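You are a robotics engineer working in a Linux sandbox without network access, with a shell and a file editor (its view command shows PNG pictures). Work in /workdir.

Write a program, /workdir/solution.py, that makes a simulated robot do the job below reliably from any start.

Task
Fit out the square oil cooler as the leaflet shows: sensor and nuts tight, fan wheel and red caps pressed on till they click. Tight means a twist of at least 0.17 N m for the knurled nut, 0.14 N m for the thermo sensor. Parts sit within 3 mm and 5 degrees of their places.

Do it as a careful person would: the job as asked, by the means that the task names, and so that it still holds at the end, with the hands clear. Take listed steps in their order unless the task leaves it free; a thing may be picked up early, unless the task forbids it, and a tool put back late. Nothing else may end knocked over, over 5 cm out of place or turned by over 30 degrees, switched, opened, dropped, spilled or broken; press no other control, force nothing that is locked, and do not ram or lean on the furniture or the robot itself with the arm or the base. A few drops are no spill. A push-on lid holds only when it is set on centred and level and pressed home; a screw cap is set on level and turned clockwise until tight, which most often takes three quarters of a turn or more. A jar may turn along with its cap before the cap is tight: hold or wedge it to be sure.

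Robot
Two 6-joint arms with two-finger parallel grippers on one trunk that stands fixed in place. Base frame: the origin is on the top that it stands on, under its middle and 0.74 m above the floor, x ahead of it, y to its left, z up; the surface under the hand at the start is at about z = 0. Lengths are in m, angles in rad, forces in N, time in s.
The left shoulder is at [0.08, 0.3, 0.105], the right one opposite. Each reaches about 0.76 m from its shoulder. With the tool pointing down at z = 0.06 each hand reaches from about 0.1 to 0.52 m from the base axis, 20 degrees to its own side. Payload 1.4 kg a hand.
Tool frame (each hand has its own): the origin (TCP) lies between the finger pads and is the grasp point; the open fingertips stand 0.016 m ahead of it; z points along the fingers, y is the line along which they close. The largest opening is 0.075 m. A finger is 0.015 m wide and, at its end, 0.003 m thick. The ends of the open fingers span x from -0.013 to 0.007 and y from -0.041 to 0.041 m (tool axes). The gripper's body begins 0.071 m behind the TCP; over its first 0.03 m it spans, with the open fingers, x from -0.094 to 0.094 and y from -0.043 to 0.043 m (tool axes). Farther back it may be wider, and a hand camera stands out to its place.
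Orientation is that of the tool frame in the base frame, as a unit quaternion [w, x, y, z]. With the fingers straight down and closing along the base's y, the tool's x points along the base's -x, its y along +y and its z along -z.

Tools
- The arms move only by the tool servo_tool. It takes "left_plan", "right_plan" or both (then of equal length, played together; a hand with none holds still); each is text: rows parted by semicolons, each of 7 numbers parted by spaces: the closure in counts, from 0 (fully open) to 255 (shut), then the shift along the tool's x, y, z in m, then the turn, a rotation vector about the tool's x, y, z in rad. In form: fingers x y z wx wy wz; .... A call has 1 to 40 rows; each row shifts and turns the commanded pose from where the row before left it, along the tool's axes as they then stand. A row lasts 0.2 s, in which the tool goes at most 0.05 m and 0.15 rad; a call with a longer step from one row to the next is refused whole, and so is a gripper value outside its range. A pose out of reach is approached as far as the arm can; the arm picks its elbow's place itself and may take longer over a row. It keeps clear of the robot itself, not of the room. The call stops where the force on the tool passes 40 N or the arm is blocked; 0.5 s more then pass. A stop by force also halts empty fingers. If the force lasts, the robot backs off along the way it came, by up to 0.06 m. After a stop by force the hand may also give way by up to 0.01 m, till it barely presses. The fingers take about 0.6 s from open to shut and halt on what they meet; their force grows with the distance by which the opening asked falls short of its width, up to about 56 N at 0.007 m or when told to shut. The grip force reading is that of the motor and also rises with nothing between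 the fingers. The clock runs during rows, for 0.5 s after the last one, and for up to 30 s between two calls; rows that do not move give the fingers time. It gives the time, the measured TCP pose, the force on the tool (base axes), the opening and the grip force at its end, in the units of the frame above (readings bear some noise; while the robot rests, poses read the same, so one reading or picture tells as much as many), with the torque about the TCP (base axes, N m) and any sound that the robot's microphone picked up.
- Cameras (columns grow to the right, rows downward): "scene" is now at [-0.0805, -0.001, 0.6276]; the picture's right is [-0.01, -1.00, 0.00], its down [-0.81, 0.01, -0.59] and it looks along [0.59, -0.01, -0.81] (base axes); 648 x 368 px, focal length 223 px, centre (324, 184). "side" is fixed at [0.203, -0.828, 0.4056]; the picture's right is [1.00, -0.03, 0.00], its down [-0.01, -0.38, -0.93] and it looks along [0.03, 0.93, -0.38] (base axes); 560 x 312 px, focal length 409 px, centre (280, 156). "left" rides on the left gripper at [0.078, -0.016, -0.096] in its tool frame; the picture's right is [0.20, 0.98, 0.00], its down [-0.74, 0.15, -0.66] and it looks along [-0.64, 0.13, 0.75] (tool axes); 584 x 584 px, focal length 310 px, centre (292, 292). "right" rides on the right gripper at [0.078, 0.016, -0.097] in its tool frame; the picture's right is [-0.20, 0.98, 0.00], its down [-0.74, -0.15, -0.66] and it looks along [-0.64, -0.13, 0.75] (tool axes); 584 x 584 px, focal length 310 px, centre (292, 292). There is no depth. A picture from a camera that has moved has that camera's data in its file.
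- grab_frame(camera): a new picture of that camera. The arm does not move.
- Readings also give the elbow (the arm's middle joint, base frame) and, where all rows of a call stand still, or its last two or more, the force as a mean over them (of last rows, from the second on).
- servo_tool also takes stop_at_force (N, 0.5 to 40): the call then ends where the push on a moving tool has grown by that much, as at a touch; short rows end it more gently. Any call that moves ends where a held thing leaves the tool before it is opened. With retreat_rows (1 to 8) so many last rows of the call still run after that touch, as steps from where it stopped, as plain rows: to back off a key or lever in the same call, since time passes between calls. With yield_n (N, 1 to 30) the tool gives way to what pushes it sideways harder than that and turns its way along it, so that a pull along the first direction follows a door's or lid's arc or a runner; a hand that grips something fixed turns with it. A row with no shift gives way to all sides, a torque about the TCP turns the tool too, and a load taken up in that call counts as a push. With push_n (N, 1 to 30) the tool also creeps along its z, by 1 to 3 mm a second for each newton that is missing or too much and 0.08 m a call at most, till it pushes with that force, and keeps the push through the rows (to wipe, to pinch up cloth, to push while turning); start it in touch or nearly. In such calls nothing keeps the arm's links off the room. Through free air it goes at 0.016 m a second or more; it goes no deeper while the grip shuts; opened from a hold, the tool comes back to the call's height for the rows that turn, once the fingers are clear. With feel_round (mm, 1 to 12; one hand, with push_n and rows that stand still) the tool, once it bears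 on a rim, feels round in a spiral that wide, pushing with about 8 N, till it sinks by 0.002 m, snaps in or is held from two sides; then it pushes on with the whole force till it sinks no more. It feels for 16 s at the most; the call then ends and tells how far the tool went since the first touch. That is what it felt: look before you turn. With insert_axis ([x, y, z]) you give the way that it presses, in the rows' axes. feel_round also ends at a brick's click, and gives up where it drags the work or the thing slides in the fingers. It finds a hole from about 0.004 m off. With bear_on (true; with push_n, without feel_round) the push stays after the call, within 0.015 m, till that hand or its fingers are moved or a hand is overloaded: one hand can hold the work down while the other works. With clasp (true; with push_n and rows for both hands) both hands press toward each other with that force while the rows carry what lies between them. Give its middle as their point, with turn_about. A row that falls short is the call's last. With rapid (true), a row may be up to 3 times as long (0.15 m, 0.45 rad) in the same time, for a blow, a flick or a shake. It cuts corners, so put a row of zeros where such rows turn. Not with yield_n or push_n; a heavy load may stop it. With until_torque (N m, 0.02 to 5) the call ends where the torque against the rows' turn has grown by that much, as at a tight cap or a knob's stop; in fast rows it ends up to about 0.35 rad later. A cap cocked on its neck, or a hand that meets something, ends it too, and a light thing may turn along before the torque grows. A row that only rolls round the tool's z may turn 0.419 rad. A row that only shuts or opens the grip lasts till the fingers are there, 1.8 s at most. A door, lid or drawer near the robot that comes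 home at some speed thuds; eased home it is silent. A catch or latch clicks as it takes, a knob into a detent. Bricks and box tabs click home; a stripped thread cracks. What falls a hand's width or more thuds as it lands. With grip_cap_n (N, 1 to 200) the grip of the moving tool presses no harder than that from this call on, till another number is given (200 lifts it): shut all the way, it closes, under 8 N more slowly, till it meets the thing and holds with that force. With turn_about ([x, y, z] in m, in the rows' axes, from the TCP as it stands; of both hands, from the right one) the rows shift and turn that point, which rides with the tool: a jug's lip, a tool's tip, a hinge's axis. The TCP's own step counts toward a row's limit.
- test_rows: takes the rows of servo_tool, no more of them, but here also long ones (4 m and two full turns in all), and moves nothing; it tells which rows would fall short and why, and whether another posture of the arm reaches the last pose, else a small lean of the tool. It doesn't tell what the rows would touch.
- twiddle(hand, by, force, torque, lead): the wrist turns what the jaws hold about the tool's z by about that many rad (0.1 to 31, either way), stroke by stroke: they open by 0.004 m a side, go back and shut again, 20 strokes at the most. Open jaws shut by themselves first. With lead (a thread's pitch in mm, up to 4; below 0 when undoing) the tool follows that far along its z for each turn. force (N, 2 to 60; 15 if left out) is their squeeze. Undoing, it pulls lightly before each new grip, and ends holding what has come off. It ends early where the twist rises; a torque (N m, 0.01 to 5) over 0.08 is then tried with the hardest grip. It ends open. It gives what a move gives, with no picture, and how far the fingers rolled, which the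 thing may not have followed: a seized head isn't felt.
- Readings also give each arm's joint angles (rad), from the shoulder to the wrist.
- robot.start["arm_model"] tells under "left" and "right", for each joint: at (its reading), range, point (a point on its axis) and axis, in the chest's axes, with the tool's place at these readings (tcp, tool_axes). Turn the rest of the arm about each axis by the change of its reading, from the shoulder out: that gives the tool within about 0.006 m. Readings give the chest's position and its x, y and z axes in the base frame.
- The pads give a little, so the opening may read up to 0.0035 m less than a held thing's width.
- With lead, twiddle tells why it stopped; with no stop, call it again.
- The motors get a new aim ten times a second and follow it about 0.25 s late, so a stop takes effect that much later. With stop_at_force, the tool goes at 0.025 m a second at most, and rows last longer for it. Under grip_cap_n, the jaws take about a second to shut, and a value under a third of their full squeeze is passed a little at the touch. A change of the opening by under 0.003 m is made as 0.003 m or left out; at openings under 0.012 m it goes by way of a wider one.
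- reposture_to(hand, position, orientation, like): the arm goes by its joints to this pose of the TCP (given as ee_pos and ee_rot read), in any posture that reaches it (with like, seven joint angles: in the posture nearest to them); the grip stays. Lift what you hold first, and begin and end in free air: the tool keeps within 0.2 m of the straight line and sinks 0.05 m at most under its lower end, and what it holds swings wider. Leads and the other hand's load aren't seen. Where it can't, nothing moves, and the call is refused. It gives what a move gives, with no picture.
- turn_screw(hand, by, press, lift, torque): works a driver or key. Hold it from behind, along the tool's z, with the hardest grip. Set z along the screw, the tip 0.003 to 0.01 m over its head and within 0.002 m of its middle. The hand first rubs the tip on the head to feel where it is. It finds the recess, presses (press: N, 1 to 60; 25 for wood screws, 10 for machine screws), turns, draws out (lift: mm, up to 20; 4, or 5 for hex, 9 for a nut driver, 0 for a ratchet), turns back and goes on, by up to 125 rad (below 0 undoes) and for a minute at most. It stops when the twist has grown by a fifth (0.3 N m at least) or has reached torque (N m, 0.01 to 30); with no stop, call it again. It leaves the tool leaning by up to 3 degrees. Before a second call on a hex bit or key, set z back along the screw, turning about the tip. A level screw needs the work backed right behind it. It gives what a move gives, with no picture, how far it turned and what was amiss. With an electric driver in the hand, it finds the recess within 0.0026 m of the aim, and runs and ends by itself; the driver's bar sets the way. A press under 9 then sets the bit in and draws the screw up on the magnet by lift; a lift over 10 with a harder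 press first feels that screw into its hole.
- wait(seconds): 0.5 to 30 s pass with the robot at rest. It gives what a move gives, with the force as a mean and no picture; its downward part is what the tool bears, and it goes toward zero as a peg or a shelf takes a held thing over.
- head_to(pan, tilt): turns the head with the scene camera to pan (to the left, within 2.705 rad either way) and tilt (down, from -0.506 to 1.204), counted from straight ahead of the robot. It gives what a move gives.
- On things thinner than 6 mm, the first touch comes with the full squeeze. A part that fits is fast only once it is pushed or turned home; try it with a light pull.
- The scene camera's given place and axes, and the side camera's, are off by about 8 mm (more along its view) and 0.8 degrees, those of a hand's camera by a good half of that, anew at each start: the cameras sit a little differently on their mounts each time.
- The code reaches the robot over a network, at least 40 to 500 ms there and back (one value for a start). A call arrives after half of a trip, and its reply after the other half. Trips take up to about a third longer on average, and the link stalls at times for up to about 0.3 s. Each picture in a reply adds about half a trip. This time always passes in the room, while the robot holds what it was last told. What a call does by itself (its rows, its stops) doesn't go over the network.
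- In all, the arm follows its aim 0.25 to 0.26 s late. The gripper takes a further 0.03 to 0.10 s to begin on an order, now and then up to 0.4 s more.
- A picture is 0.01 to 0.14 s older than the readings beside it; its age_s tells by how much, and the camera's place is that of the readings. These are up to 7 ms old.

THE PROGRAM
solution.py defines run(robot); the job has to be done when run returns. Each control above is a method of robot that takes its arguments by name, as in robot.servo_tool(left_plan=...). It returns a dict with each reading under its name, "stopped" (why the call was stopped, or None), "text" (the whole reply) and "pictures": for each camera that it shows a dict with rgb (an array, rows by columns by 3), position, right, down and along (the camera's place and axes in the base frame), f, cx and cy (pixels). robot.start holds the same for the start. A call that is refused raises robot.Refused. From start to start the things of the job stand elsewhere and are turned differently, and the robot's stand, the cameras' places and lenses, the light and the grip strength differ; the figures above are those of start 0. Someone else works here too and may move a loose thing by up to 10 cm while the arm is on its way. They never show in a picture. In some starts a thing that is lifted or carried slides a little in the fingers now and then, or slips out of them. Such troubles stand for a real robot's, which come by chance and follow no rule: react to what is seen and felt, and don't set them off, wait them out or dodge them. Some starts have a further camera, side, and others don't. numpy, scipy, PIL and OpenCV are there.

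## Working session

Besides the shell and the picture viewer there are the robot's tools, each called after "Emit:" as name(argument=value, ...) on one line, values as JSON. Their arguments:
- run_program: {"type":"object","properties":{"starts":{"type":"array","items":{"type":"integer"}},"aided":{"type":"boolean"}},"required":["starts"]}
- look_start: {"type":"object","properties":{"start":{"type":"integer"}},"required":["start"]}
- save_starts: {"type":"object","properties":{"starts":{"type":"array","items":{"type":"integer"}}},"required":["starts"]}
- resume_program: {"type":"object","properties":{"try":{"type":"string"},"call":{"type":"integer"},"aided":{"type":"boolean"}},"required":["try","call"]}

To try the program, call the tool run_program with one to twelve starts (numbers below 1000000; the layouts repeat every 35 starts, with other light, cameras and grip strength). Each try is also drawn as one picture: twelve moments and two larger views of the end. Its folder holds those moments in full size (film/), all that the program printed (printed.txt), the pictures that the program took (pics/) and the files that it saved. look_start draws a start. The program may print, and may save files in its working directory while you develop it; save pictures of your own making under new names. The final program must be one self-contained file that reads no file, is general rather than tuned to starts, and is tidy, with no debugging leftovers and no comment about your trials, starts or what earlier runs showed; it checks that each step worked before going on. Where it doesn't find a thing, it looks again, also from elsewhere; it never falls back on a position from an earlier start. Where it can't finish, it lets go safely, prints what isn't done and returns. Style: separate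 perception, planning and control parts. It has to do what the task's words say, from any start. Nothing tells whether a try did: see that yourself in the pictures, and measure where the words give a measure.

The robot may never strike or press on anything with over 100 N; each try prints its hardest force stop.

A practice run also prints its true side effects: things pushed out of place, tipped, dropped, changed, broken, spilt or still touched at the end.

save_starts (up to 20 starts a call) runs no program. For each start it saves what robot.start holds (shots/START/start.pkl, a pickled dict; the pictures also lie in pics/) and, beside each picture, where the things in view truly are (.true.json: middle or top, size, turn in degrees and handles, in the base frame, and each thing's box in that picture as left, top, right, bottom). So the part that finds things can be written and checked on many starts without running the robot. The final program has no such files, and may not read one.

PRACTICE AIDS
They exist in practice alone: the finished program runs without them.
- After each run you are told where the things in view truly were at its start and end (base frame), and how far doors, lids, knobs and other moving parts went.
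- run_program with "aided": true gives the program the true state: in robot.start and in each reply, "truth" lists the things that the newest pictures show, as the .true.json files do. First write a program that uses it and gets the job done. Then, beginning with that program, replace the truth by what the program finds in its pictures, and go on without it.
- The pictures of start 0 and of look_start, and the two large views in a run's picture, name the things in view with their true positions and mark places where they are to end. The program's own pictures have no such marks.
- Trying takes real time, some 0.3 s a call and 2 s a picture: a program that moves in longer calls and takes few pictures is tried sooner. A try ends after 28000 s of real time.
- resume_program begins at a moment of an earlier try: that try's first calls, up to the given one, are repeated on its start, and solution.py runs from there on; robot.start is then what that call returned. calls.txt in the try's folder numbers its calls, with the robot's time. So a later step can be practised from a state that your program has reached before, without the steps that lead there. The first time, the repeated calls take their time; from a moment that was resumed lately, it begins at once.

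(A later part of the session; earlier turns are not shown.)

```bash
cd /workdir && cat src/i_grasps.py
```

```text
# ======================================================================================
# Planning: grips, seats and views
# ======================================================================================

PINCH = mm(-1.5, 0, 11)     # the middle of the fingertips, in the tool's frame
TIP = mm(3, 0, 16)          # where shut fingers that lean ahead touch first
HEADINGS = np.arange(36) * 10 * DEG
LEANS = np.r_[-40:45:5, 45:56:2] * DEG
HOVER = 20 * MM
FULL_WIDTH = 75 * MM


def tool_over(point, heading, lean):
    """The tool with its fingertips at a point, leaning ahead from straight down."""
    return pose(point) @ turned(2, heading) @ turned(1, -lean) @ FINGERS_DOWN @ pose(-PINCH)


def heading_of(tool):
    return np.arctan2(-tool[0, 1], tool[1, 1])


@dataclass
class Hold:
    """How a kind of part is held: at what height, how wide it is there (mm), and how hard (N)."""
    height: float
    width: float
    force: float
    play: float = 16.0

    def __post_init__(self):
        self.height, self.width, self.opening = mm(self.height, self.width, self.width + self.play)

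    def point(self, lean):
        return UP * (self.height + 1.5 * MM * abs(np.sin(2 * lean)))


HOLDS = {SENSOR: Hold(14, 23.4, 30), CAP: Hold(9, 26, 28), SPACER: Hold(8, 20, 20), NUT: Hold(11, 24, 42),
         SHROUD: Hold(44, 4, 50, 21), MOTOR: Hold(19, 48, 40), WHEEL: Hold(20.5, 42, 50), GUARD: Hold(10.5, 37.2, 45)}


def grips(kind, lean):
    """The poses that the tool may take on a part, in the part's frame."""
    point = HOLDS[kind].point(lean) if abs(lean) < 100 * DEG else kind.middle
    if kind is SHROUD:
        walls = (np.arange(4)[:, None] * 90 + (-12, 0, 12)).reshape(-1, 1) * DEG
        return (turned(2, walls) @ tool_over(point + mm(68.4, 0, 0), np.array([90, -90]) * DEG, lean)).reshape(-1, 4, 4)
    return tool_over(point, HEADINGS, lean)


def ease(space, tools, heights, slope=0.0):
    """How well, from 0 to 1, the arm can take each pose of the tool at all these heights above it."""
    postures = space.hand.posture_for(np.array([drawn_back(tools, height, slope) for height in heights]))
    room = space.hand.room(postures).min(0) - 0.03
    out, able = np.zeros(room.shape), (room > 0) & (tools[..., 2, 2] < -0.3)
    if able.any():
        gaps = space.gaps(postures[:, able].reshape(-1, 6))
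        gaps[:, 0] = np.where(gaps[:, 0] > 1 * MM, 1, -1)
        gaps[:, 1] -= 15 * MM
        gap = gaps.min(1).reshape(len(heights), -1).min(0)
        slant = np.arccos(-tools[able][:, 2, 2].clip(-1, 1))
        elbow, roll = postures[0][able][:, [2, 5]].T
        out[able] = (np.sqrt(ramp(gap, space.margin, 16 * MM)) * ramp(room[able], -0.05, 0.09)
                     * ramp(elbow, -1.4, -0.9) * (1 - 0.12 * np.abs(roll)) / (1 + (slant / 0.7) ** 2))
    return out


PITCHES = {SENSOR: 1.5 * MM, NUT: 1.0 * MM}
PRESSED = (CAP, WHEEL)
ON_STUDS = (SPACER, NUT)


@dataclass(eq=False)
class Seat:
    """Where a part's foot ends up on its host, and how far above that (mm) it meets its guide
    and ceases to be led down."""
    kind: Kind
    host: object
    place: np.ndarray
    entry: float = 0.0
    stop: float = 0.0
    thing: Thing = None
    wound: float = 0.0
    done: bool = False

    def __post_init__(self):
        self.entry, self.stop = mm(self.entry, self.stop)

    def frame(self):
        return self.host.frame() @ pose(self.place)

    def offset(self, thing):
        return inverse(self.frame()) @ thing.frame()

    def holds(self, thing):
        offset = self.offset(thing)
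        return (norm(offset[:2, 3]) < (6 if self.kind in ON_STUDS else 3) * MM and tilt_of(offset) < 6 * DEG
                and -4 * MM < offset[2, 3] < self.stop + 3 * MM
                and (self.kind.folds != 4 or abs(wrap(yaw_of(offset), np.pi / 2)) < 2 * DEG))

    def receive(self, thing):
        height = self.stop * (self.kind is not SPACER)
        thing.put(self.host, upright(*self.place + UP * height, yaw_of(self.offset(thing))),
                  spread(*mm(0.6, 0.6, 0.4 + (self.kind in PRESSED)), 0.3 * DEG, 0.3 * DEG, 0.6 * MM / self.kind.radius))
        self.thing, self.wound, thing.fallen, thing.glimpsed = thing, 0.0, False, False

    def fasten(self):
        self.thing.local[2, 3], self.done = self.place[2], True


def leaflet_seats(scene):
    """The seats in the leaflet's order; within a step, those nearer to the robot first."""
    cooler, (shroud,), (motor,) = scene.cooler, scene.all(SHROUD), scene.all(MOTOR)
    steps = [[Seat(SENSOR, cooler, mm(*SENSOR_BOSS, 47.4), 8, 4.4)],
             [Seat(CAP, cooler, mm(*port, 51.5), 12.5, 2.5) for port in PORTS],
             [Seat(SPACER, cooler, mm(*corner, 45), 93, 14) for corner in CORNERS],
             [Seat(SHROUD, cooler, mm(0, 0, 57), 81)],
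             [Seat(MOTOR, shroud, mm(0, 0, 4), 10)],
             [Seat(WHEEL, motor, mm(0, 0, 28), 12, 2)],
             [Seat(GUARD, cooler, mm(0, 0, 117), 21)],
             [Seat(NUT, cooler, mm(*corner, 121), 17, 6) for corner in CORNERS]]
    seats = [seat for step in steps for seat in sorted(step, key=lambda seat: stretch(scene, seat))]
    for seat in seats:
        if seat.kind is SPACER and stretch(scene, seat) < 0.125:
            seat.stop = 45 * MM     # the arm's own foot is in the way lower down
    return seats


def stretch(scene, item):
    """How far a thing or seat is from the arm that stands nearest to the cooler."""
    base = min(BASES.values(), key=lambda base: norm(scene.cooler.place - base))
    return norm((item.frame()[:3, 3] - base)[:2])


@dataclass
class Move:
    """A way to take a part and set it somewhere."""
    score: float = 0.0
    hand: Hand = None
    grip: np.ndarray = None
    seat: Seat = None
    attitude: np.ndarray = None     # the part's pose on the seat


def best_move(moves):
    return max(moves, key=lambda move: move.score, default=Move())


class MovePlanner:
    """Plans a part's next move: onto its seat, or else to a spot from where it gets there better.

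    An option is a hand, the grips that it can take on the part, and how good they are.
    """

    def __init__(self, scene, thing, seat):
        self.scene, self.thing, self.seat = scene, thing, seat
        self.kind, self.hold = thing.kind, HOLDS[thing.kind]
        self.clear = max(self.kind.height - self.hold.height, self.kind.radius * thing.tipped) + 5 * MM

    def taking_ease(self, hand, tools):
        """One row for each slope on which the hand may come and go."""
        space = Space(self.scene, hand, self.hold.opening, [self.thing])
        return np.array([ease(space, tools, (0, self.clear, self.clear + HOVER), slope) * (1 - 0.1 * slope)
                         for slope in SLOPES])

    def options(self, frame):
        leans = LEANS if tilt_of(frame) < 30 * DEG else np.arange(-180, 180, 5) * DEG
        choice = np.array([grips(self.kind, lean) for lean in leans])
        for hand in self.scene.hands.values():
            scores = self.taking_ease(hand, frame @ choice).max(0) * ramp(np.abs((frame @ choice)[..., 2, 1]), 0.6, 0)
            if self.kind is SENSOR and leans is LEANS:
                scores *= 1 - 1.3 * np.abs(wrap(HEADINGS - 30 * DEG, 60 * DEG))
            keep = scores > 0
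            if self.kind.folds != 4:
                keep &= scores == scores.max(1, keepdims=True)
            if keep.any():
                yield hand, choice[keep], scores[keep]

    def setting(self, option, seat, attitudes, weights):
        hand, choice, scores = option
        space = Space(self.scene, hand, self.hold.width + 10 * MM, [self.thing])
        table = ease(space, seat.frame() @ attitudes @ choice[:, None], (seat.stop, seat.entry + HOVER))
        table = np.sqrt(table * scores[:, None]) * weights
        best = np.unravel_index(table.argmax(), table.shape)
        return Move(table[best], hand, choice[best[0]], seat, np.broadcast_to(attitudes, table.shape + (4, 4))[best])

    def seating(self, options):
        """The more the tool leans, the worse its camera judges depth and the more its wrist gives way."""
        square, moves = self.kind.folds == 4, []
        for option in options:
            slant = np.arccos(-option[1][:, None, 2, 2].clip(-1, 1)) / (0.7 if square else 0.4)
            moves.append(self.setting(option, self.seat, turned(2, HEADINGS[::9 if square else 1]), 1 / (1 + slant ** 4)))
        return best_move(moves)

    def spots(self, hand):
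        """A few free spots on the bench, handy for this arm and for the one that fits the parts."""
        scene, radius = self.scene, self.kind.radius
        spots = scene.free_spots(10 * MM, radius + 12 * MM, [self.thing])
        fitter = min(BASES.values(), key=lambda base: norm(scene.cooler.place - base))
        merit = ramp(scene.clearance(spots, [self.thing]) - radius, -20 * MM, 60 * MM)
        merit *= ramp(spots[:, 0], 0.06, 0.16)
        for base in (fitter, BASES[hand.side]):
            away = norm((spots - base)[:, :2])
            merit *= ramp(away, 0.12, 0.3) * ramp(away, 0.7, 0.38)
        for _ in range(8):
            if merit.any():
                yield spots[merit.argmax()]
                merit[norm(spots - spots[merit.argmax()]) < 45 * MM] = 0

    def resting(self, option, spot, tilts, height, weights=1.0):
        """Setting the part on the bench at one of these tilts, or so nearly that it drops the rest of the way."""
        spins = turned(2, np.arctan2(option[1][:, 0, 1], option[1][:, 1, 1]))[:, None]
        seat, moves = Seat(self.kind, self.scene.base, spot), []
        for tilt, off in itertools.product(tilts, np.array([0, 1, -1]) * min(10 * DEG, 3 * MM / self.kind.radius)):
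            rest = pose(UP * (height + abs(off) * self.kind.radius)) @ turned(1, tilt + off) @ pose(-self.kind.middle)
            moves.append(self.setting(option, seat, turned(2, HEADINGS) @ rest @ spins, weights * (0.7 if off else 1)))
        return best_move(moves)

    def standing(self, option):
        moves = []
        for spot in self.spots(option[0]):
            move = self.resting(option, spot, [0], self.kind.height / 2)
            if move.score:
                onward = self.seating(self.options(pose(spot))).score
                moves.append(replace(move, score=np.sqrt(move.score) * (onward + 0.01)))
                if min(move.score + 0.2, onward) > 0.6:
                    break
        return best_move(moves)

    def laying(self, option):
        """Laying the part on its side, so turned that it can then be stood up."""
        lying, moves = self.kind.rests[0], []
        righting = np.concatenate([grips(self.kind, lean * DEG)[::18] for lean in (-45, 55)])
        for spot in self.spots(option[0]):
            tools = (pose(spot) @ turned(2, HEADINGS) @ lying)[:, None] @ righting
            onward = np.max([self.taking_ease(hand, tools) for hand in self.scene.hands.values()], (0, 1, 3))
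            moves += [self.resting(option, spot, [side * np.pi / 2], apply(lying, self.kind.middle)[2],
                                   np.roll(onward, 9 - 9 * side) + 0.01) for side in (1, -1)]
        return best_move(moves)

    def plan(self, aside=False):
        thing = self.thing
        if isinstance(thing.parent, Hand):
            options = [(thing.parent, inverse(thing.local)[None], np.ones(1))]
        else:
            options = list(self.options(thing.frame()))
        move = Move() if aside else self.seating(options)
        if move.score < 0.5:
            other = best_move(map(self.standing, options))
            move = other if move.score <= 0.65 * other.score else move
        if not move.score and self.kind.rests and thing.fallen:
            move = best_move(map(self.laying, options))
        return move


@dataclass
class Swing:
    """The headings through which a hand can turn a screw part, and one to come and go at."""
    hand: Hand
    lean: float
    first: float
    last: float
    home: float


def plan_swing(scene, seat):
    hold, swings = HOLDS[seat.kind], []
    for hand, lean in itertools.product(scene.hands.values(), np.arange(0, 36, 5) * DEG):
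        space = Space(scene, hand, hold.width + 10 * MM, [seat.thing])
        tools = seat.frame() @ tool_over(hold.point(lean), HEADINGS, lean)
        free = ease(space, tools, (0, seat.stop)) > 0.12
        coming = ease(space, tools, (seat.stop + seat.kind.height - hold.height + HOVER,))
        for start in np.flatnonzero(free & ~np.roll(free, 1)):
            run = start + np.arange(np.argmin(np.roll(free, -start)))
            home = run[coming[run % 36].argmax()]
            if coming[home % 36] and len(run) > (7 if seat.kind.folds else 4):
                swings.append(Swing(hand, lean, *np.array([run[-1], start, home]) * 10 * DEG))
    if not swings:
        raise Setback(f"there is no room to turn the {seat.kind.name}")
    return max(swings, key=lambda swing: swing.first - swing.last - 1.5 * swing.lean)


def plan_press(scene, seat, chance):
    """How shut fingertips can bear on the middle of a part's top."""
    tools = np.concatenate([tool_over(UP * seat.kind.height, HEADINGS, lean) @ pose(PINCH - TIP)
                            for lean in np.arange(6, 37, 5) * DEG])
    moves = []
    for hand in scene.hands.values():
        scores = ease(Space(scene, hand, 0.0, [seat.thing]), seat.frame() @ tools, (0, seat.stop + HOVER))
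        scores *= chance.uniform(0.93, 1, len(scores))
        moves.append(Move(scores.max(), hand, tools[scores.argmax()], seat))
    if not best_move(moves).score:
        raise Setback(f"there is no room to press the {seat.kind.name}")
    return best_move(moves)


class TowPlanner:
    """Plans how a part that cannot be lifted from where it lies is slid to a nearer or freer place.

    Any rough pinch will do for that. Rolled over, the hand can lean farther, and so reach farther.
    """

    def __init__(self, scene, thing):
        self.scene, self.thing, self.kind = scene, thing, thing.kind
        self.opening = max(HOLDS[self.kind].opening, thing.tipped * self.kind.height + 12 * MM)
        if self.kind is WHEEL:
            self.opening = 16 * MM

    def pinches(self):
        thing, leans, rolls = self.thing, np.r_[-40:45:10, 45:70:2] * DEG, (0, 12, -12, 22, -22, 32, -32)
        if self.kind is WHEEL:
            blade = [tool_over(mm(55, 12, 12), np.arange(170, 216, 5) * DEG, lean) for lean in leans[leans > 1]]
            tools, rolls = turned(2, np.arange(7)[:, None] * 2 * np.pi / 7) @ np.concatenate(blade), (90, -90)
        else:
            tools = np.concatenate([grips(self.kind, lean) for lean in leans])
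        tools = tools.reshape(-1, 1, 4, 4) @ pose(PINCH) @ turned(2, np.array(rolls) * DEG) @ pose(-PINCH)
        frame = pose(thing.middle - HOLDS[self.kind].point(0)) if thing.tipped else thing.frame()
        return raised(frame, 3 * MM) @ tools.reshape(-1, 4, 4)

    @staticmethod
    def short_of(tools, distance):
        """The way in. The more the hand leans, the more level it comes."""
        out, way = tools.copy(), tools[..., :3, 2].copy()
        way[..., 2] **= 3
        out[..., :3, 3] -= distance * unit(way)
        return out

    def shifts(self):
        middle, shifts = self.thing.middle, np.vstack([ring(length, 0, 24) for length in (30, 55, 80)])
        rooms = [self.scene.clearance(middle + share * shifts, [self.thing]) - self.kind.radius
                 for share in np.linspace(0, 1, 8)]
        away = np.min([norm(middle + shifts - base) for base in BASES.values()], 0)
        merits = np.minimum(rooms[-1], 40 * MM) - np.abs(away - 0.4) * ramp(away, 0.2, 0.7)
        merits -= np.min(rooms, 0) < np.minimum(rooms[0], 3 * MM)
        return shifts[np.argsort(-merits)[:12]]

    def plan(self, chance):
        """A hand, its grip in the part's frame, and the shift."""
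        tows = []
        for hand in self.scene.hands.values():
            space, tools = Space(self.scene, hand, self.opening, [self.thing], 0.0), self.pinches()
            scores = np.minimum(ease(space, tools, (0,)), ease(space, self.short_of(tools, HOVER), (0, HOVER)))
            scores *= chance.uniform(0.93, 1, len(scores)) / (0.3 + np.abs(tools[:, 2, 1]))
            best = np.argsort(-scores)[:200]
            for rank, shift in enumerate(self.shifts()):
                table = np.minimum(scores[best], ease(space, shifted(tools[best], shift), (0, HOVER))) / (3 + rank)
                tows.append((table.max(), hand, inverse(self.thing.frame()) @ tools[best[table.argmax()]], shift))
        score, *tow = max(tows, key=lambda tow: tow[0])
        if not score:
            raise Setback(f"there is no way to move the {self.kind.name}")
        return tow


def plan_close_look(scene, thing, chance):
    """A hand, and a pose in which its camera sees a thing from near by and from well above."""
    attitudes = np.concatenate([tool_over(thing.middle, HEADINGS[::2], lean * DEG) for lean in range(-40, 61, 10)])
    in_view = [unit(np.array([0, -above, 1])) * (distance + thing.kind.radius)
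               for above in (0.2, 0.5) for distance in (0.14, 0.17, 0.21, 0.26)]
    points = thing.middle + ring(thing.kind.radius / MM, 0)
    covers = [(other.kind.solids, other.frame()) for other in scene.known()
              if other.kind.height > 30 * MM and other is not thing]
    moves = []
    for hand in scene.hands.values():
        tools = np.concatenate([attitudes @ pose(PINCH - point) for point in apply(hand.camera.local, in_view)])
        sights = (tools @ hand.camera.local)[:, :3, 3] - thing.middle
        scores = (np.minimum(ease(Space(scene, hand, FULL_WIDTH, margin=10 * MM), tools, (0, -10 * MM)), 0.2)
                  * ramp(unit(sights)[:, 2], 0.1, 0.8) / norm(sights) * chance.uniform(0.7, 1, len(tools)))
        moves += [Move(scores[i] * (1.05 - hidden(covers, points, thing.middle + sights[i]).mean()) ** 2,
                       hand, tools[i]) for i in np.argsort(-scores)[:150]]
    if not best_move(moves).score:
        raise Setback(f"there is no room to look at the {thing.kind.name}")
    return best_move(moves)


class Search:
    """Chooses views of the spots where a thing may be, and keeps track of what has been seen."""

    def __init__(self, scene, chance, thing=None):
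        self.scene, self.chance, self.nearer = scene, chance, 0.0
        self.spots = scene.free_spots(28 * MM, 8 * MM) + UP * 8 * MM
        if thing and thing.fallen:
            self.spots = np.vstack([self.spots, scene.spots_on_cooler(28 * MM, 53 * MM)])
            self.nearer = 45 * MM
        self.hope = ramp(np.min([norm(self.spots - base) for base in BASES.values()], 0), 0.9, 0.55)
        self.blur = norm(self.spots[:, None] - self.spots) <= (thing.kind.radius if thing else 0)
        if thing and thing.place.any():
            self.hope *= 0.01 + np.exp(-(norm((self.spots - thing.place)[:, :2]) / 0.11) ** 2)

    def sights(self, hand, tools):
        picture, fingers = self.scene.pictures[hand.side], gripper_blocks(hand.width)
        things = [(thing.kind.solids, thing.frame()) for thing in self.scene.known() if thing.kind.height > 50 * MM]
        for tool in tools:
            camera = tool @ hand.camera.local
            points = apply(inverse(camera), self.spots)
            sight = (picture.contains(picture.project(points), 40) * ramp(norm(points) + self.nearer, 0.52, 0.3)
                     * ~hidden(things + [(fingers, tool)], self.spots, camera[:3, 3]))
            yield (self.blur @ sight / self.blur.sum(1)) ** 2

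    def next_view(self):
        views = []
        for hand in self.scene.hands.values():
            postures = self.chance.uniform((-1.7, -0.7, -0.8, 0.9, -0.4, -1.5), (1.7, 0.9, 0.6, 1.45, 0.4, 1.5), (600, 6))
            tools = hand.tool_at(postures)
            postures = postures[(np.abs(tools[:, 2, 3] + self.nearer - 0.21) < 0.045) & (tools[:, 2, 2] < -0.75)]
            postures = postures[Space(self.scene, hand).gaps(postures).min(1) > 35 * MM][:50]
            views += [(sight @ self.hope / (1 + 0.1 * norm(posture - hand.posture)), hand, posture)
                      for posture, sight in zip(postures, self.sights(hand, hand.tool_at(postures)))]
        if not views:
            raise Setback("there is no room to look about")
        return max(views, key=lambda view: view[0])[1:]

    def note_view(self, hand):
        self.hope *= 1 - 0.9 * next(self.sights(hand, [hand.frame()]))
```

```bash
cd /workdir && cat src/k_job.py
```

```text
# ======================================================================================
# The job
# ======================================================================================

class Job:
    def __init__(self, robot):
        self.robot, self.scene = robot, Scene(robot)
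        self.arms = {hand: Arm(robot, self.scene, side) for side, hand in self.scene.hands.items()}
        self.chance = np.random.default_rng(0)
        self.seats, self.setbacks = [], 0

    # ---- looking ----

    def use(self, hand):
        """The arm of a hand, with the other one out of its way."""
        for other, arm in self.arms.items():
            if other is not hand and norm(other.posture - PARKED) > 0.15:
                arm.travel(PARKED)
        return self.arms.get(hand)

    def survey(self):
        scene = self.scene
        view = scene.look("scene")
        for pan in (0.4, 0.0, 0.8, -0.3):
            if find_room(view):
                break
            scene.note(self.robot.head_to(pan=pan, tilt=0.9))
            view = scene.look("scene")
        if not find_room(view):
            raise Setback("the bench and its leaflets are not to be seen")
        discover(view)
        for side in BASES:
            view = scene.look(side)
            view.review(1.0)
            discover(view)
        self.use(None)
        discover(scene.look("scene"))
        self.find([scene.cooler])
        search = Search(scene, self.chance)
        for _ in range(10):
            if not all(thing.known for thing in scene.things if thing.kind in PARTS):
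                self.look_about(search)
        self.seats = leaflet_seats(scene)
        return True

    def look_about(self, search):
        hand, posture = search.next_view()
        self.use(hand).travel(posture)
        view = self.scene.look(hand.side)
        view.review(1.0)
        discover(view)
        search.note_view(hand)

    def examine(self, thing):
        """Makes sure of a fallen part that has been sighted, and of how it lies."""
        sighted = thing.middle
        try:
            move = plan_close_look(self.scene, thing, self.chance)
            arm = self.use(move.hand)
            arm.queue_opening(FULL_WIDTH)
            arm.travel(arm.posture_for(move.grip))
        finally:
            thing.known = False
        view = self.scene.look(arm.side)
        view.review(0.4)
        discover(view)
        thing.glimpsed = norm(thing.middle - sighted) > 40 * MM

    def find(self, things):
        """The handiest of some like things, searched for if need be."""
        first, search = things[0], None
        if not (first.known or first.fallen) and first.kind.radius > 20 * MM:
            discover(self.scene.look("scene"))
        for _ in range(15):
            thing = min(things, key=lambda thing: (not thing.known, thing.glimpsed, stretch(self.scene, thing)))
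            if not thing.known:
                search = search or Search(self.scene, self.chance, first)
                self.look_about(search)
            elif thing.glimpsed:
                self.examine(thing)
            else:
                return thing
        if not first.known and first is not self.scene.cooler:
            self.scene.note_fall(first)
        raise Setback(f"the {first.kind.name} is not to be found")

    def look_at_part(self, arm, thing):
        view = self.scene.look(arm.side)
        there = thing.known = view.locate(thing, least=View.FAINT if thing.fallen else View.SOME)
        view.review(0.26, [thing])
        discover(view)
        if not there:
            raise Setback(f"the {thing.kind.name} does not lie as it seemed to")

    def look_at_work(self, arm):
        """Locates the cooler and the large parts on it."""
        scene, view = self.scene, self.scene.look(arm.side)
        parts = [seat.thing for seat in self.seats if seat.done and seat.kind in (SHROUD, MOTOR, GUARD)]
        for thing in [scene.cooler] + parts:
            thing.loosen(spread(0.25 * MM, 0.25 * MM, 0, 0, 0, 0.1 * DEG))
        found = [view.locate(scene.cooler, least=View.FAINT if parts else View.SOME)]
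        found += [view.locate(part, np.zeros((6, 6)), View.FAINT) for part in parts]
        if not any(found):
            scene.cooler.known = False
            raise Setback("the oil cooler is not where it was")
        if not found[0]:
            view.locate(scene.cooler, np.zeros((6, 6)), share=0)    # a single stud may be all that shows
        return view

    def look_at_load(self, arm, seat):
        thing = arm.load
        if seat.entry:
            view = self.look_at_work(arm)
        else:
            view = self.scene.look(arm.side)
            view.review(0.35)
            discover(view)
        pinch = upright(*apply(arm.hand.frame(), PINCH), heading_of(arm.hand.frame()))
        slide = adjoint(inverse(thing.frame()) @ pinch)
        thing.loosen(slide @ spread(*mm(0.3, 0.3, 0.4), *[0.4 * DEG] * 3) @ slide.T)
        leeway = slide @ spread(*mm(1.2, 0.8, 2.5), *np.array([2, 6, 6]) * DEG) @ slide.T
        if not view.locate(thing, leeway, View.FAINT) and seat.entry:
            raise Setback(f"the {thing.kind.name} is not to be seen in the fingers")

    # ---- taking and setting down ----

    def take(self, thing, seat):
        planner = MovePlanner(self.scene, thing, seat)
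        move, hold, clear = planner.plan(), planner.hold, planner.clear
        if not move.score:
            self.tow(thing)
            return
        arm = self.use(move.hand)

        def tool(height):
            return drawn_back(thing.frame() @ move.grip, height, SLOPES[way])

        way = planner.taking_ease(move.hand, thing.frame() @ move.grip[None]).argmax()
        arm.queue_opening(hold.opening)
        arm.travel(arm.posture_for(tool(clear + HOVER)))
        self.look_at_part(arm, thing)
        if not planner.taking_ease(move.hand, tool(0)[None])[way].all():
            raise Setback(f"the {thing.kind.name} needs another grip")
        arm.glide(tool(clear + 3 * MM), 6 * MM)
        self.look_at_part(arm, thing)
        arm.glide(tool(4.5 * MM), 5 * MM)
        arm.close_in(tool(0.7 * MM), 2 * MM)
        if norm(arm.lag()) < 5 * MM:
            arm.shut(hold.force)
        if abs(move.hand.width - hold.width) > 4.5 * MM:
            arm.open(hold.opening)
            arm.rise(clear + HOVER, 0, SLOPES[way])
            raise Setback(f"the fingers did not get hold of the {thing.kind.name}")
        perched = thing.middle[2] > 40 * MM
        thing.pass_to(move.hand)
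        nudge = adjoint(inverse(thing.local) @ pose(PINCH))
        turn = 3 * DEG * bool(thing.kind.folds or thing.tipped)
        thing.loosen(nudge @ spread(*mm(0.8, 1.5, 0.8), 1 * DEG + turn * thing.tipped, 1 * DEG, turn) @ nudge.T)
        arm.rise(clear + HOVER, 0, SLOPES[way] * (not perched))
        if perched:
            arm.withdraw()

    def tow(self, thing):
        planner = TowPlanner(self.scene, thing)
        hand, grip, shift = planner.plan(self.chance)
        arm = self.use(hand)

        def tool(distance, way):
            return shifted(planner.short_of(thing.frame() @ grip, distance), way)

        arm.queue_opening(planner.opening)
        arm.travel(arm.posture_for(tool(HOVER, UP * HOVER)))
        self.look_at_part(arm, thing)
        for distance in (HOVER, 0):
            arm.close_in(tool(distance, -4 * MM * UP), 2.5 * MM)
        arm.shut(20)
        arm.glide(tool(0, shift), 4 * MM, 0)
        arm.open(planner.opening)
        arm.glide(tool(HOVER, shift), 4 * MM, 0)
        arm.glide(tool(HOVER, shift + UP * HOVER))
        thing.local = shifted(thing.local, shift)
        self.scene.note_fall(thing)
        discover(self.scene.look(arm.side))

    def set_down(self, move):
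        if not move.score:
            raise Setback("there is no way to set the part down")
        arm, seat = self.arms[move.hand], move.seat
        thing = arm.load

        def tool(height):
            return raised(seat.frame() @ move.attitude, height) @ inverse(thing.local)

        arm.travel(arm.posture_for(tool(seat.entry + HOVER)))
        self.look_at_load(arm, seat)
        if seat.entry:
            arm.clicked = False
            self.enter(arm, seat, tool)
            self.leave_on_seat(arm, seat, tool)
        else:
            self.leave_on_bench(arm, seat, tool)

    def leave_on_bench(self, arm, spot, tool):
        thing, hold = arm.load, HOLDS[spot.kind]
        if self.scene.clearance(spot.place) < thing.kind.radius + 3 * MM:
            raise Setback("the spot on the bench is not free")
        arm.glide(tool(5 * MM), 5 * MM)
        arm.glide(tool(-2.5 * MM), 3 * MM)
        height = arm.lag()[2] - 2.5 * MM
        if height > 6 * MM:
            raise Setback(f"the {thing.kind.name} does not reach the bench")
        arm.glide(tool(height), 8 * MM, 0)
        if thing.tipped:
            rest = upright(*thing.middle[:2], 0, np.arctan2(*thing.frame()[1::-1, 2])) @ thing.kind.rests[0]
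        else:
            rest = upright(*thing.place[:2], 0, yaw_of(thing.frame()))
        thing.put(self.scene.base, rest, np.zeros((6, 6)))
        thing.loosen(thing.drift(4 * MM, 3 * DEG))
        thing.fallen = thing.tipped
        arm.open(hold.width + 10 * MM)
        arm.rise(max(thing.kind.height - hold.height, thing.kind.radius * thing.tipped) + 15 * MM, 0.7)
        self.look_at_part(arm, thing)

    def enter(self, arm, seat, tool):
        """Leads the held part down its guide. Where it catches at the top, wiggles it, then aims anew."""
        thing, length, axes = arm.load, seat.entry - seat.stop, turned(2, heading_of(tool(0)))

        def below(height):
            offset = seat.offset(thing)[:3, 3]
            return offset[2] < height and norm(offset[:2]) < 4 * MM

        def threaded():
            return seat.kind not in ON_STUDS or arm.slack(9 * MM * axes[:3, 0]) < 5.5 * MM

        arm.glide(tool(seat.entry + 10 * MM), 4 * MM)
        for nudge in apply(axes, mm((0, 0, 0), (-1.2, 0, 0), (1, 0, 0), (-2.6, 0, 0), (-0.5, 1.4, 0),
                                    (-0.5, -1.4, 0), (2.4, 0, 0))):
            arm.glide(shifted(tool(seat.entry + 5 * MM), nudge), 1.7 * MM)
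            self.look_at_load(arm, seat)
            arm.glide(shifted(tool(seat.entry + 2 * MM), nudge), 1.2 * MM)
            arm.glide(shifted(tool(seat.entry - 6.5 * MM), nudge), 1.4 * MM, 0.5)
            if not below(seat.entry - min(7 * MM, length) / 2):
                arm.queue_poses([shifted(tool(seat.entry - 6.5 * MM), nudge + wiggle)
                                 for wiggle in [*ring(0.7, 0, 6), *ring(1.3, 0, 10), 0]])
                arm.play()
            if below(seat.entry - min(7 * MM, length) / 2) and threaded():
                arm.glide(tool(seat.stop - 2.5 * MM), 5 * MM, 0)
                if below(seat.stop + 1 * MM + 0.28 * length):
                    return
            arm.glide(tool(seat.entry + 10 * MM), 6 * MM, 0)
        raise Setback(f"the {thing.kind.name} does not go on")

    def leave_on_seat(self, arm, seat, tool):
        """Lets go and draws back. A part that needs no fastening is checked at once."""
        kind, height = seat.kind, seat.offset(arm.load)[2, 3]
        arm.glide(tool(height), 8 * MM, 0)
        seat.receive(arm.load)
        arm.open(HOLDS[kind].width + 10 * MM)
        arm.rise(max(seat.entry - height, kind.height) - HOLDS[kind].height + 15 * MM, 0.7)
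        if kind in PRESSED and arm.clicked:
            seat.fasten()
        elif kind is SPACER:
            self.watch_slide(arm, seat)
        elif kind not in PRESSED and kind not in PITCHES:
            self.inspect(arm, seat)
            seat.done = True

    def look_at_seat(self, arm, seat):
        leeway = spread(*mm(1, 1, 5), 2 * DEG, 2 * DEG, 20 * DEG)
        if seat.kind not in ON_STUDS and seat.kind not in PITCHES:
            leeway = spread(*mm(2, 2, 6), 4 * DEG, 4 * DEG, 10 * DEG)
        return self.look_at_work(arm).locate(seat.thing, leeway, View.FAINT)

    def watch_slide(self, arm, seat):
        """A spacer slides down the last of its stud by itself, at times slowly."""
        for _ in range(4):
            if not self.look_at_seat(arm, seat) or seat.offset(seat.thing)[2, 3] < 3 * MM:
                break
            self.scene.note(self.robot.wait(seconds=4))
        seat.receive(seat.thing)
        seat.done = True

    def inspect(self, arm, seat):
        """A part that is not seen on its seat counts as fallen."""
        seen = self.look_at_seat(arm, seat)
        if not (seen and seat.holds(seat.thing)):
            self.unseat(seat, seen)

    def unseat(self, seat, seen):
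        self.scene.note_fall(seat.thing)
        seat.thing.known, seat.thing = seen, None
        raise Setback(f"the {seat.kind.name} is not home")

    # ---- pressing ----

    def press(self, seat):
        """Presses on a part with shut fingers, ever harder, until it clicks."""
        move = plan_press(self.scene, seat, self.chance)
        arm = self.use(move.hand)

        def tool(height):
            return raised(seat.frame() @ move.grip, seat.stop + height)

        arm.queue_opening(0)
        arm.travel(arm.posture_for(tool(HOVER)))
        arm.glide(tool(10 * MM), 4 * MM)
        self.inspect(arm, seat)
        arm.clicked = False
        arm.glide(tool(3 * MM), 2 * MM)
        arm.glide(tool(-2 * MM), 2 * MM)
        touch = arm.wanted
        for force in (9, 15, 21, 26, 30, 33):
            if arm.bear_down(touch, force)["stopped"] or arm.clicked:
                break
        arm.bear_down(touch, 0)
        arm.glide(tool(HOVER), 8 * MM, 0)
        if not arm.clicked:
            raise Setback(f"the {seat.kind.name} does not click")
        seat.fasten()

    # ---- screwing ----

    def tighten(self, seat):
        """Turns a part down its thread stroke by stroke, until it withstands a slow, firm twist."""
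        thing, hold, swing = seat.thing, HOLDS[seat.kind], plan_swing(self.scene, seat)
        arm, pitch, opening = self.use(swing.hand), PITCHES[seat.kind], hold.width + 10 * MM
        clear = seat.kind.height - hold.height + HOVER

        def tool(heading, above=0.0):
            height = np.clip(seat.offset(thing)[2, 3], 0, seat.stop) + above
            return seat.frame() @ tool_over(hold.point(swing.lean) + UP * height, heading, swing.lean)

        def heading():
            middle = (swing.first + swing.last) / 2
            return middle + yaw_of(swing.hand.frame() @ inverse(tool(middle)))

        def regrip(force):
            start = swing.first
            if seat.kind.folds:
                start -= (start - yaw_of(seat.offset(thing)) - 30 * DEG) % (60 * DEG)
            arm.queue_poses(tool(line_of(heading(), start, 0.3), 1 * MM), 3)
            arm.queue_poses([tool(start)])
            arm.shut(force)
            if swing.hand.width < hold.width - 5 * MM:
                if not (seen or seat.wound):
                    self.unseat(seat, False)
                raise Setback(f"the fingers missed the {seat.kind.name}")

        def stroke(headings, torque):
            start = heading()
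            arm.queue_poses(tool(headings, -2 * MM), 3)
            stopped = arm.play(until_torque=torque)["stopped"] or ""
            angle = heading() - start
            seat.wound -= angle
            height = max(0, seat.offset(thing)[2, 3] + pitch * angle / (2 * np.pi))
            thing.local = upright(*seat.place + UP * height, heading() - 30 * DEG)
            thing.loosen(spread(0, 0, 0.3 * MM, 0, 0, 5 * DEG))
            arm.queue_opening(opening)
            return stopped

        def run_down():
            """Briskly while the thread is sure to run free, then gently."""
            start = heading()
            free = np.clip(start + seat.wound - length + 0.9, swing.last, start)
            return stroke(np.r_[line_of(start, free, 0.24), line_of(free, swing.last, 0.09)], 0.22)

        arm.queue_opening(opening)
        arm.travel(arm.posture_for(tool(swing.home, clear)))
        seen = self.look_at_seat(arm, seat)
        arm.glide(tool(swing.home, clear - 10 * MM), 5 * MM)
        arm.glide(tool(swing.home, 1 * MM), 5 * MM)
        arm.trim(0.6)
        length, tight = 2 * np.pi * seat.stop / pitch, False
        strokes = int((max(length - seat.wound, 0) + 6) / (swing.first - swing.last - 0.4)) + 3
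        while strokes and not tight:
            regrip(25)
            strokes -= 1
            if run_down() or not strokes:
                arm.play()
                self.look_at_seat(arm, seat)
                arm.trim(1)
                regrip(45)
                tight = "torque" in stroke(line_of(heading(), heading() - 0.5, 0.025), 0.33)
                arm.play()
                arm.trim(1)
        arm.queue_poses(tool(line_of(heading(), swing.home, 0.14), 1 * MM))
        arm.glide(tool(swing.home, clear), 8 * MM, 0)
        seat.done = self.look_at_seat(arm, seat) and seat.offset(thing)[2, 3] < 2.5 * MM and tight
        if not seat.done:
            raise Setback(f"the {seat.kind.name} is not tight")

    # ---- the whole ----

    def advance(self, seat):
        """Does the next thing that a seat needs, and says whether it is done."""
        scene = self.scene
        self.find([scene.cooler])
        held = [arm.load for arm in self.arms.values() if arm.load]
        if held:
            self.set_down(MovePlanner(scene, held[0], seat).plan(aside=self.setbacks >= 2))
        elif seat.thing and seat.kind in PITCHES:
            self.tighten(seat)
        elif seat.thing and seat.kind in PRESSED:
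            self.press(seat)
        elif seat.thing:
            seat.done = True
        else:
            loose = scene.loose(seat.kind)
            thing = self.find([thing for thing in loose if thing.fallen] or loose)
            if seat.holds(thing):
                seat.receive(thing)
            else:
                self.take(thing, seat)
        return seat.done

    def clear_away(self):
        """Sets down what is still held, and takes the hands away."""
        for arm in self.arms.values():
            if arm.load:
                seat = next(seat for seat in self.seats if not seat.done)
                self.set_down(MovePlanner(self.scene, arm.load, seat).plan(aside=True))
        self.use(None)
        return True

    def persist(self, step, *arguments):
        """Repeats a step until it says that it is done, drawing the hands back after each setback."""
        self.setbacks = min(self.setbacks, 1)
        for _ in range(40):
            try:
                for arm in self.arms.values():
                    if self.setbacks:
                        arm.withdraw()
                done, self.setbacks = step(*arguments), 0
                if done:
                    return True
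            except Setback as setback:
                print(f"Setback: {setback}.")
                self.setbacks += 1
                if self.setbacks > 6:
                    break
        return False


def run(robot):
    job = Job(robot)
    if job.persist(job.survey) and all(job.persist(job.advance, seat) for seat in job.seats):
        print("The oil cooler is fitted out.")
    else:
        print("Not fitted:", ", ".join(seat.kind.name for seat in job.seats if not seat.done) or "all parts")
    if not job.persist(job.clear_away):
        print("The hands are not clear.")
```

```bash
cd /workdir && cat src/h_space.py src/j_control.py src/c_robot.py
```

```text
# ======================================================================================
# Planning: free room and ways through it
# ======================================================================================

PARKED = np.array([0.0, -0.4, 0.03, 1.3, 0.0, 0.0])    # where an arm waits while the other one works
LIFT = np.array([0, -1, 0, 0, 0, 0])
SLOPES = (0.0, 1.5)


class Setback(Exception):
    """A step that did not work out."""


def line_of(start, goal, step):
    count = int(np.ceil(np.abs(goal - start).max() / step + 1e-9))
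    return np.linspace(start, goal, count + 1)[1:]


def drawn_back(tools, height, slope):
    """The tool raised; on a slope it also backs off against the way that it leans."""
    out = raised(tools, height)
    out[..., :2, 3] -= slope * max(height - 5 * MM, 0) * tools[..., :2, 2]
    return out


class Space:
    """The room that one arm has, at a given opening of its fingers."""

    def __init__(self, scene, hand, width=None, without=(), margin=2 * MM):
        self.hand, self.width, self.margin = hand, hand.width if width is None else width, margin
        things = [thing for thing in scene.known() if thing not in without]
        self.floor = 0.0 if scene.cooler.known else COOLER.height
        self.load = [np.c_[apply(thing.local, thing.kind.balls[:, :3]), thing.kind.balls[:, 3]]
                     for thing in things if thing.parent is hand]
        bulks = [(np.eye(4), bulk) for bulk in ROBOT_STANDS]
        bulks += [(frame, bulk) for thing in things if thing.parent is not hand
                  for frame in [thing.frame()] for bulk in thing.kind.bulks]
        self.backs = np.array([inverse(frame @ pose(bulk.middle) @ turned(1, bulk.lean))[:3]
                               for frame, bulk in bulks], np.float32)
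        self.halves = np.array([bulk.half for _, bulk in bulks], np.float32)
        self.roundings = np.array([bulk.rounding for _, bulk in bulks], np.float32)
        other, = (other for other in scene.hands.values() if other is not hand)
        self.other = robot_balls(other.side, other.frames_at(PARKED), other.width)

    def gaps(self, postures):
        """For each posture its distance from the table, the arms, end stops, refused postures and each obstacle."""
        if len(postures) > 60:
            return np.vstack([self.gaps(some) for some in np.array_split(postures, len(postures) // 60 + 1)])
        true = self.hand.true_posture(postures)
        frames = link_frames(self.hand.side, np.where(np.isnan(true), postures, true))
        centres, radii = robot_balls(self.hand.side, frames, self.width, self.load)

        def to_balls(first, others, sizes):
            squares = (norm(centres[:, first:, None]) ** 2 + norm(others)[..., None, :] ** 2
                       - 2 * centres[:, first:] @ np.swapaxes(others, -1, -2))
            return (np.sqrt(np.abs(squares)) - sizes - radii[first:, None]).min((1, 2))

        x, y, z = (np.maximum(np.abs(centres.astype(np.float32) @ self.backs[:, i, :3].T + self.backs[:, i, 3])
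                              - self.halves[:, i], 0) for i in range(3))
        beside = np.maximum(np.sqrt(x * x + y * y) - self.roundings, 0)
        return np.c_[(centres[..., 2] - radii)[:, 4:].min(1) - self.floor, to_balls(0, *self.other) - 20 * MM,
                     to_balls(12, centres[:, :4], radii[:4] - 10 * MM), 0.5 * (joint_room(true) - 0.01),
                     0.1 * (norm(postures[:, None] - np.reshape(self.hand.refused, (-1, 6))) - 0.15),
                     (np.sqrt(beside * beside + z * z) - radii[:, None].astype(np.float32))[:, 1:].min(1)]

    def ways_out(self, posture):
        """Postures higher up, or farther back, than this one."""
        tool = self.hand.tool_at(posture)
        tools = [drawn_back(tool, height, slope) for height in mm(20, 50, 90, 140) for slope in SLOPES]
        postures = np.vstack([self.hand.posture_for(np.array(tools)), posture + np.outer((0.08, 0.18, 0.3, 0.45), LIFT)])
        return postures[np.isfinite(postures).all(1)]

    def route(self, start, goal):
        """Postures to pass on a way that keeps well clear, as far as its two ends allow."""
        ends = np.array([start, goal])
        end_gaps, end_places = self.gaps(ends), self.hand.tool_at(ends)[:, :3, 3]
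        margins = np.full(end_gaps.shape[1], 20 * MM)
        margins[0] = 20 * MM if self.floor else 75 * MM

        def clear(postures, care):
            away = norm(self.hand.tool_at(postures)[:, None, :3, 3] - end_places)
            needs = (end_gaps - 1.5 * MM + 0.2 * care ** 2 * np.maximum(away - 10 * MM, 0)[..., None]).min(1)
            return (self.gaps(postures) > np.minimum(needs, care * margins)).all(1)

        chance = np.random.default_rng(0)
        stops = np.vstack([self.ways_out(end) for end in ends])
        for count, care in ((0, 1), (60, 1), (200, 0.7), (300, 0.4)):
            extra = (start + chance.uniform(-0.2, 1.2, (count, 1)).clip(0, 1) * (goal - start)
                     + chance.uniform(0, 1, (count, 1)) * chance.normal(0.5 * LIFT, 0.35, (count, 6)))
            nodes = np.vstack([stops, extra]).clip(LOWEST + 0.08, HIGHEST - 0.06)
            nodes = np.vstack([ends, nodes[clear(nodes, care)]])
            way = shortest_way(nodes, lambda a, b: clear(line_of(a, b, 0.03), care).all())
            if way:
                return nodes[way]
        raise Setback("there is no free way for the arm")


def shortest_way(nodes, passable):
    """The way from the first posture to the second, trying only those legs that it would take."""
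    lengths = norm((nodes[:, None] - nodes) * (1, 1, 1, 0.7, 0.5, 0.3))
    lengths += 0.05 + 0.05 * lengths ** 2
    tried = set()
    for _ in range(250):
        before = dijkstra(lengths, indices=1, return_predecessors=True)[1]
        if before[0] < 0:
            break
        way = [0]
        while way[-1] != 1:
            way.append(before[way[-1]])
        for a, b in set(zip(way, way[1:])) - tried:
            tried.add((a, b))
            if not passable(nodes[a], nodes[b]):
                lengths[a, b] = lengths[b, a] = 0
        if lengths[way[:-1], way[1:]].all():
            return way
    return []


# ======================================================================================
# Control
# ======================================================================================

def between(start, goal, share):
    twist = to_twist(inverse(start) @ goal)
    return start @ from_twist(twist * share)


class Arm:
    """Moves one arm. Poses are true ones, postures are joint readings. Rows are queued, then played."""
    FRICTION = mm(4, 8, 8, 6.5, 5.5, 5.5)    # by how much a joint trails its command
    STIFFNESS = np.array([80, 80, 80, 10, 10, 10])    # of the joints, N m per rad

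    def __init__(self, robot, scene, side):
        self.robot, self.scene, self.side, self.hand = robot, scene, side, scene.hands[side]
        self.closure, self.rows, self.clicked = 0, [], False
        self.forget_aim()

    @property
    def load(self):
        return next((thing for thing in self.scene.things if thing.parent is self.hand), None)

    def forget_aim(self):
        self.aim, self.wanted, self.lead = self.hand.read_pose, self.hand.posture, np.zeros(6)

    def trim(self, gain):
        """In free air: takes what the arm is off its aim into the next commands."""
        self.aim = between(self.aim, tool_pose(self.side, self.hand.posture + self.lead), gain)

    def lag(self):
        return self.hand.frame()[:3, 3] - self.hand.tool_at(self.wanted)[:3, 3]

    def queue_postures(self, postures, pace=1):
        for wanted in postures:
            self.lead = np.clip(self.lead + 2 * (wanted - self.wanted), -self.FRICTION, self.FRICTION)
            aim = tool_pose(self.side, np.clip(wanted + self.lead, LOWEST + 0.01, HIGHEST - 0.01))
            whole = to_twist(inverse(self.aim) @ aim) / pace
            count = int(max(norm(whole[:3]) / 0.048, norm(whole[3:]) / 0.145)) + 1
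            aims = [between(self.aim, aim, share) for share in np.linspace(0, 1, count + 1)]
            self.rows += [(self.closure, to_twist(inverse(a) @ b)) for a, b in zip(aims, aims[1:])]
            self.aim, self.wanted = aim, wanted

    def queue_poses(self, tools, pace=1):
        self.queue_postures(self.posture_for(tools), pace)

    def queue_opening(self, width):
        self.closure = int(np.clip(round(255 * (1 - width / FULL_WIDTH)), 0, 255))
        self.rows.append((self.closure, np.zeros(6)))

    def play(self, **options):
        """Plays the queued rows. Returns the last reply, or raises where the load has slipped out."""
        rows, self.rows = self.rows, []
        if any(norm(twist[:3]) > 0.049 or norm(twist[3:]) > 0.148 for _, twist in rows):
            options["rapid"] = True
        for first in range(0, len(rows), 40):
            plan = "; ".join(f"{closure} " + " ".join(f"{value:.6f}" for value in twist)
                             for closure, twist in rows[first:first + 40])
            try:
                reply = self.robot.servo_tool(**{f"{self.side}_plan": plan}, **options)
            except self.robot.Refused as refusal:
                for _, twist in reversed(rows[first:]):
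                    self.aim = self.aim @ inverse(from_twist(twist))
                self.wanted = self.hand.posture
                raise Setback(f"a move was refused ({refusal})") from refusal
            self.scene.note(reply)
            self.clicked |= "snap" in reply["text"] or "click" in reply["text"]
            if reply["stopped"] or "out of reach" in reply["text"]:
                self.forget_aim()
                break
        load = self.load
        if load and self.hand.width < max(HOLDS[load.kind].width - 8 * MM, 1.2 * MM):
            self.scene.note_fall(load)
            raise Setback(f"the {load.kind.name} slipped out of the fingers")
        if "out of reach" in reply["text"]:
            self.hand.refused.append(self.hand.posture)
            raise Setback("the arm would go no farther")
        return reply

    def posture_for(self, tools):
        postures = self.hand.posture_for(np.array(tools))
        if np.min(joint_room(postures)) < -0.03:
            raise Setback("a pose is out of the arm's reach")
        return postures

    def travel(self, goal):
        """Goes to a posture by a free way, starting and ending gently."""
        width = max(self.hand.width, FULL_WIDTH * (1 - self.closure / 255))
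        way = Space(self.scene, self.hand, width).route(self.hand.posture, goal)
        self.trim(0.7)
        for start, end in zip(way, way[1:]):
            tools = self.hand.tool_at(np.linspace(start, end, 9))
            steps = np.array([to_twist(inverse(a) @ b) for a, b in zip(tools, tools[1:])])
            count = int(8 * max(norm(steps[:, :3]).max() / 0.031, norm(steps[:, 3:]).max() / 0.095)) + 2
            shares = np.arange(1, count + 1)[:, None] / count
            self.queue_postures(start + shares ** 2 * (3 - 2 * shares) * (end - start))
        self.play()
        if norm(self.hand.frame()[:3, 3] - self.hand.tool_at(goal)[:3, 3]) > 20 * MM:
            raise Setback("the arm was held up on its way")

    def glide(self, goal, step=8 * MM, gain=0.6):
        """Goes to a pose in a straight line, by about one step a row. In touch, give no gain."""
        start = self.hand.tool_at(self.wanted)
        twist = to_twist(inverse(start) @ goal)
        count = int(max(norm(twist[:3]), 0.1 * norm(twist[3:])) / step) + 1
        self.trim(gain)
        self.queue_poses([between(start, goal, (row + 1) / count) for row in range(count)])
        return self.play()

    def close_in(self, goal, step):
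        """Glides to a pose in free air, and again where friction leaves the arm short of it."""
        for _ in range(4):
            self.glide(goal, step)
            if norm(self.lag()) < 2 * MM:
                break

    def slack(self, pull):
        """How far the tool follows a light pull to and fro."""
        start, ends = self.hand.tool_at(self.wanted), []
        for side in (1, -1):
            self.glide(shifted(start, side * pull), 10 * MM, 0)
            ends.append(apply(self.hand.frame(), PINCH))
        self.queue_poses([start])
        return (ends[0] - ends[1]) @ unit(pull)

    def rise(self, height, gain, slope=0.0):
        start = self.hand.tool_at(self.wanted)
        self.trim(gain)
        self.queue_poses([drawn_back(start, level, slope) for level in line_of(0, height, 10 * MM)])
        self.play()

    def bear_down(self, posture, force):
        """Presses the fingertips down, by aiming each soft joint as far past the posture as it will yield."""
        frames = link_frames(self.side, posture)
        levers = [np.cross(frame[:3, axis], apply(frames[-1], TIP) - frame[:3, 3])[2]
                  for frame, axis in zip(frames, AXES)]
        self.queue_postures(line_of(self.wanted, posture - force * np.array(levers) / self.STIFFNESS, 0.015))
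        return self.play()

    def open(self, width):
        self.queue_opening(width)
        self.play()

    def shut(self, force):
        self.queue_opening(0)
        self.play(grip_cap_n=force)

    def withdraw(self):
        """Rises straight up, as far as it takes to be in free air."""
        if not self.load:
            self.open(max(self.hand.width, 36 * MM))
        heights = np.arange(12) * 10 * MM
        postures = self.hand.posture_for(np.array([raised(self.hand.frame(), height) for height in heights]))
        able = np.cumprod(self.hand.room(postures) > 0).sum()
        if able:
            height = heights[Space(self.scene, self.hand).gaps(postures[:able]).min(1).clip(max=15 * MM).argmax()]
            if height:
                self.glide(raised(self.hand.frame(), height), 10 * MM, 0)


ROBOT_STANDS = [post(52, 130), crate((-60, 25), (-25, 25), (0, 350)), crate((-150, 0), (-60, 60), (350, 700))]
ROBOT_STANDS += [bulk for y in (300, -300)
                 for bulk in (post(52, 145, (65, y)), crate((22, 98), (y - 102, y + 102), (0, 20)))]


def robot_balls(side, frames, width, load=()):
    """Centres and radii of balls that cover an arm and its load; the first four cover the upper arm."""
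    finger = mm((-1, 2, 12.5, 3.5), (-2, 2.5, 5, 5), (-10, 2, 4, 4), (-1, 3.5, -5, 5.5), (-12, 3, -7, 6),
                (-22, 2, -8, 4), (-1, 6, -18, 7), (-16, 5, -21, 8), (-32, 4, -23, 7), (-3, 9, -32, 9),
                (-24, 8, -38, 11), (-45, 6, -38, 8), (-7, 13, -48, 13), (-35, 12, -54, 13), (-62, 8, -51, 10),
                (-76, 7, -56, 8), (-89, 6, -58, 7))
    finger[:, 1] += width / 2
    stalk = -17 if side == "left" else 17
    body = mm(*[(x, y, -83, 12) for x in (-10, -33, -57, -80) for y in (-31, -10, 10, 31)],
              *[(x, stalk * (x + 15) / 100, -110, 8) for x in (0, 20, 40, 60)],
              (85, stalk, -104, 14), (-44, 0, -118, 33), (-44, 0, -150, 33), (-44, 0, -180, 34))
    shapes = {1: mm(*[(0, 0, z, 46) for z in (80, 140, 200, 264)]),
              2: mm((5, 0, 55, 58), *[(x, 0, 60, 42) for x in (65, 110, 155, 200, 245)]),
              3: mm((35, 0, 15, 40), (74, 0, 65, 36)),
              6: np.vstack([finger, finger * (1, -1, 1, 1), body, np.reshape(load, (-1, 4))])}
    centres = [balls[:, :3] @ np.swapaxes(frames[link][..., :3, :3], -1, -2) + frames[link][..., None, :3, 3]
               for link, balls in shapes.items()]
    return np.concatenate(centres, -2), np.concatenate([balls[:, 3] for balls in shapes.values()])
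```

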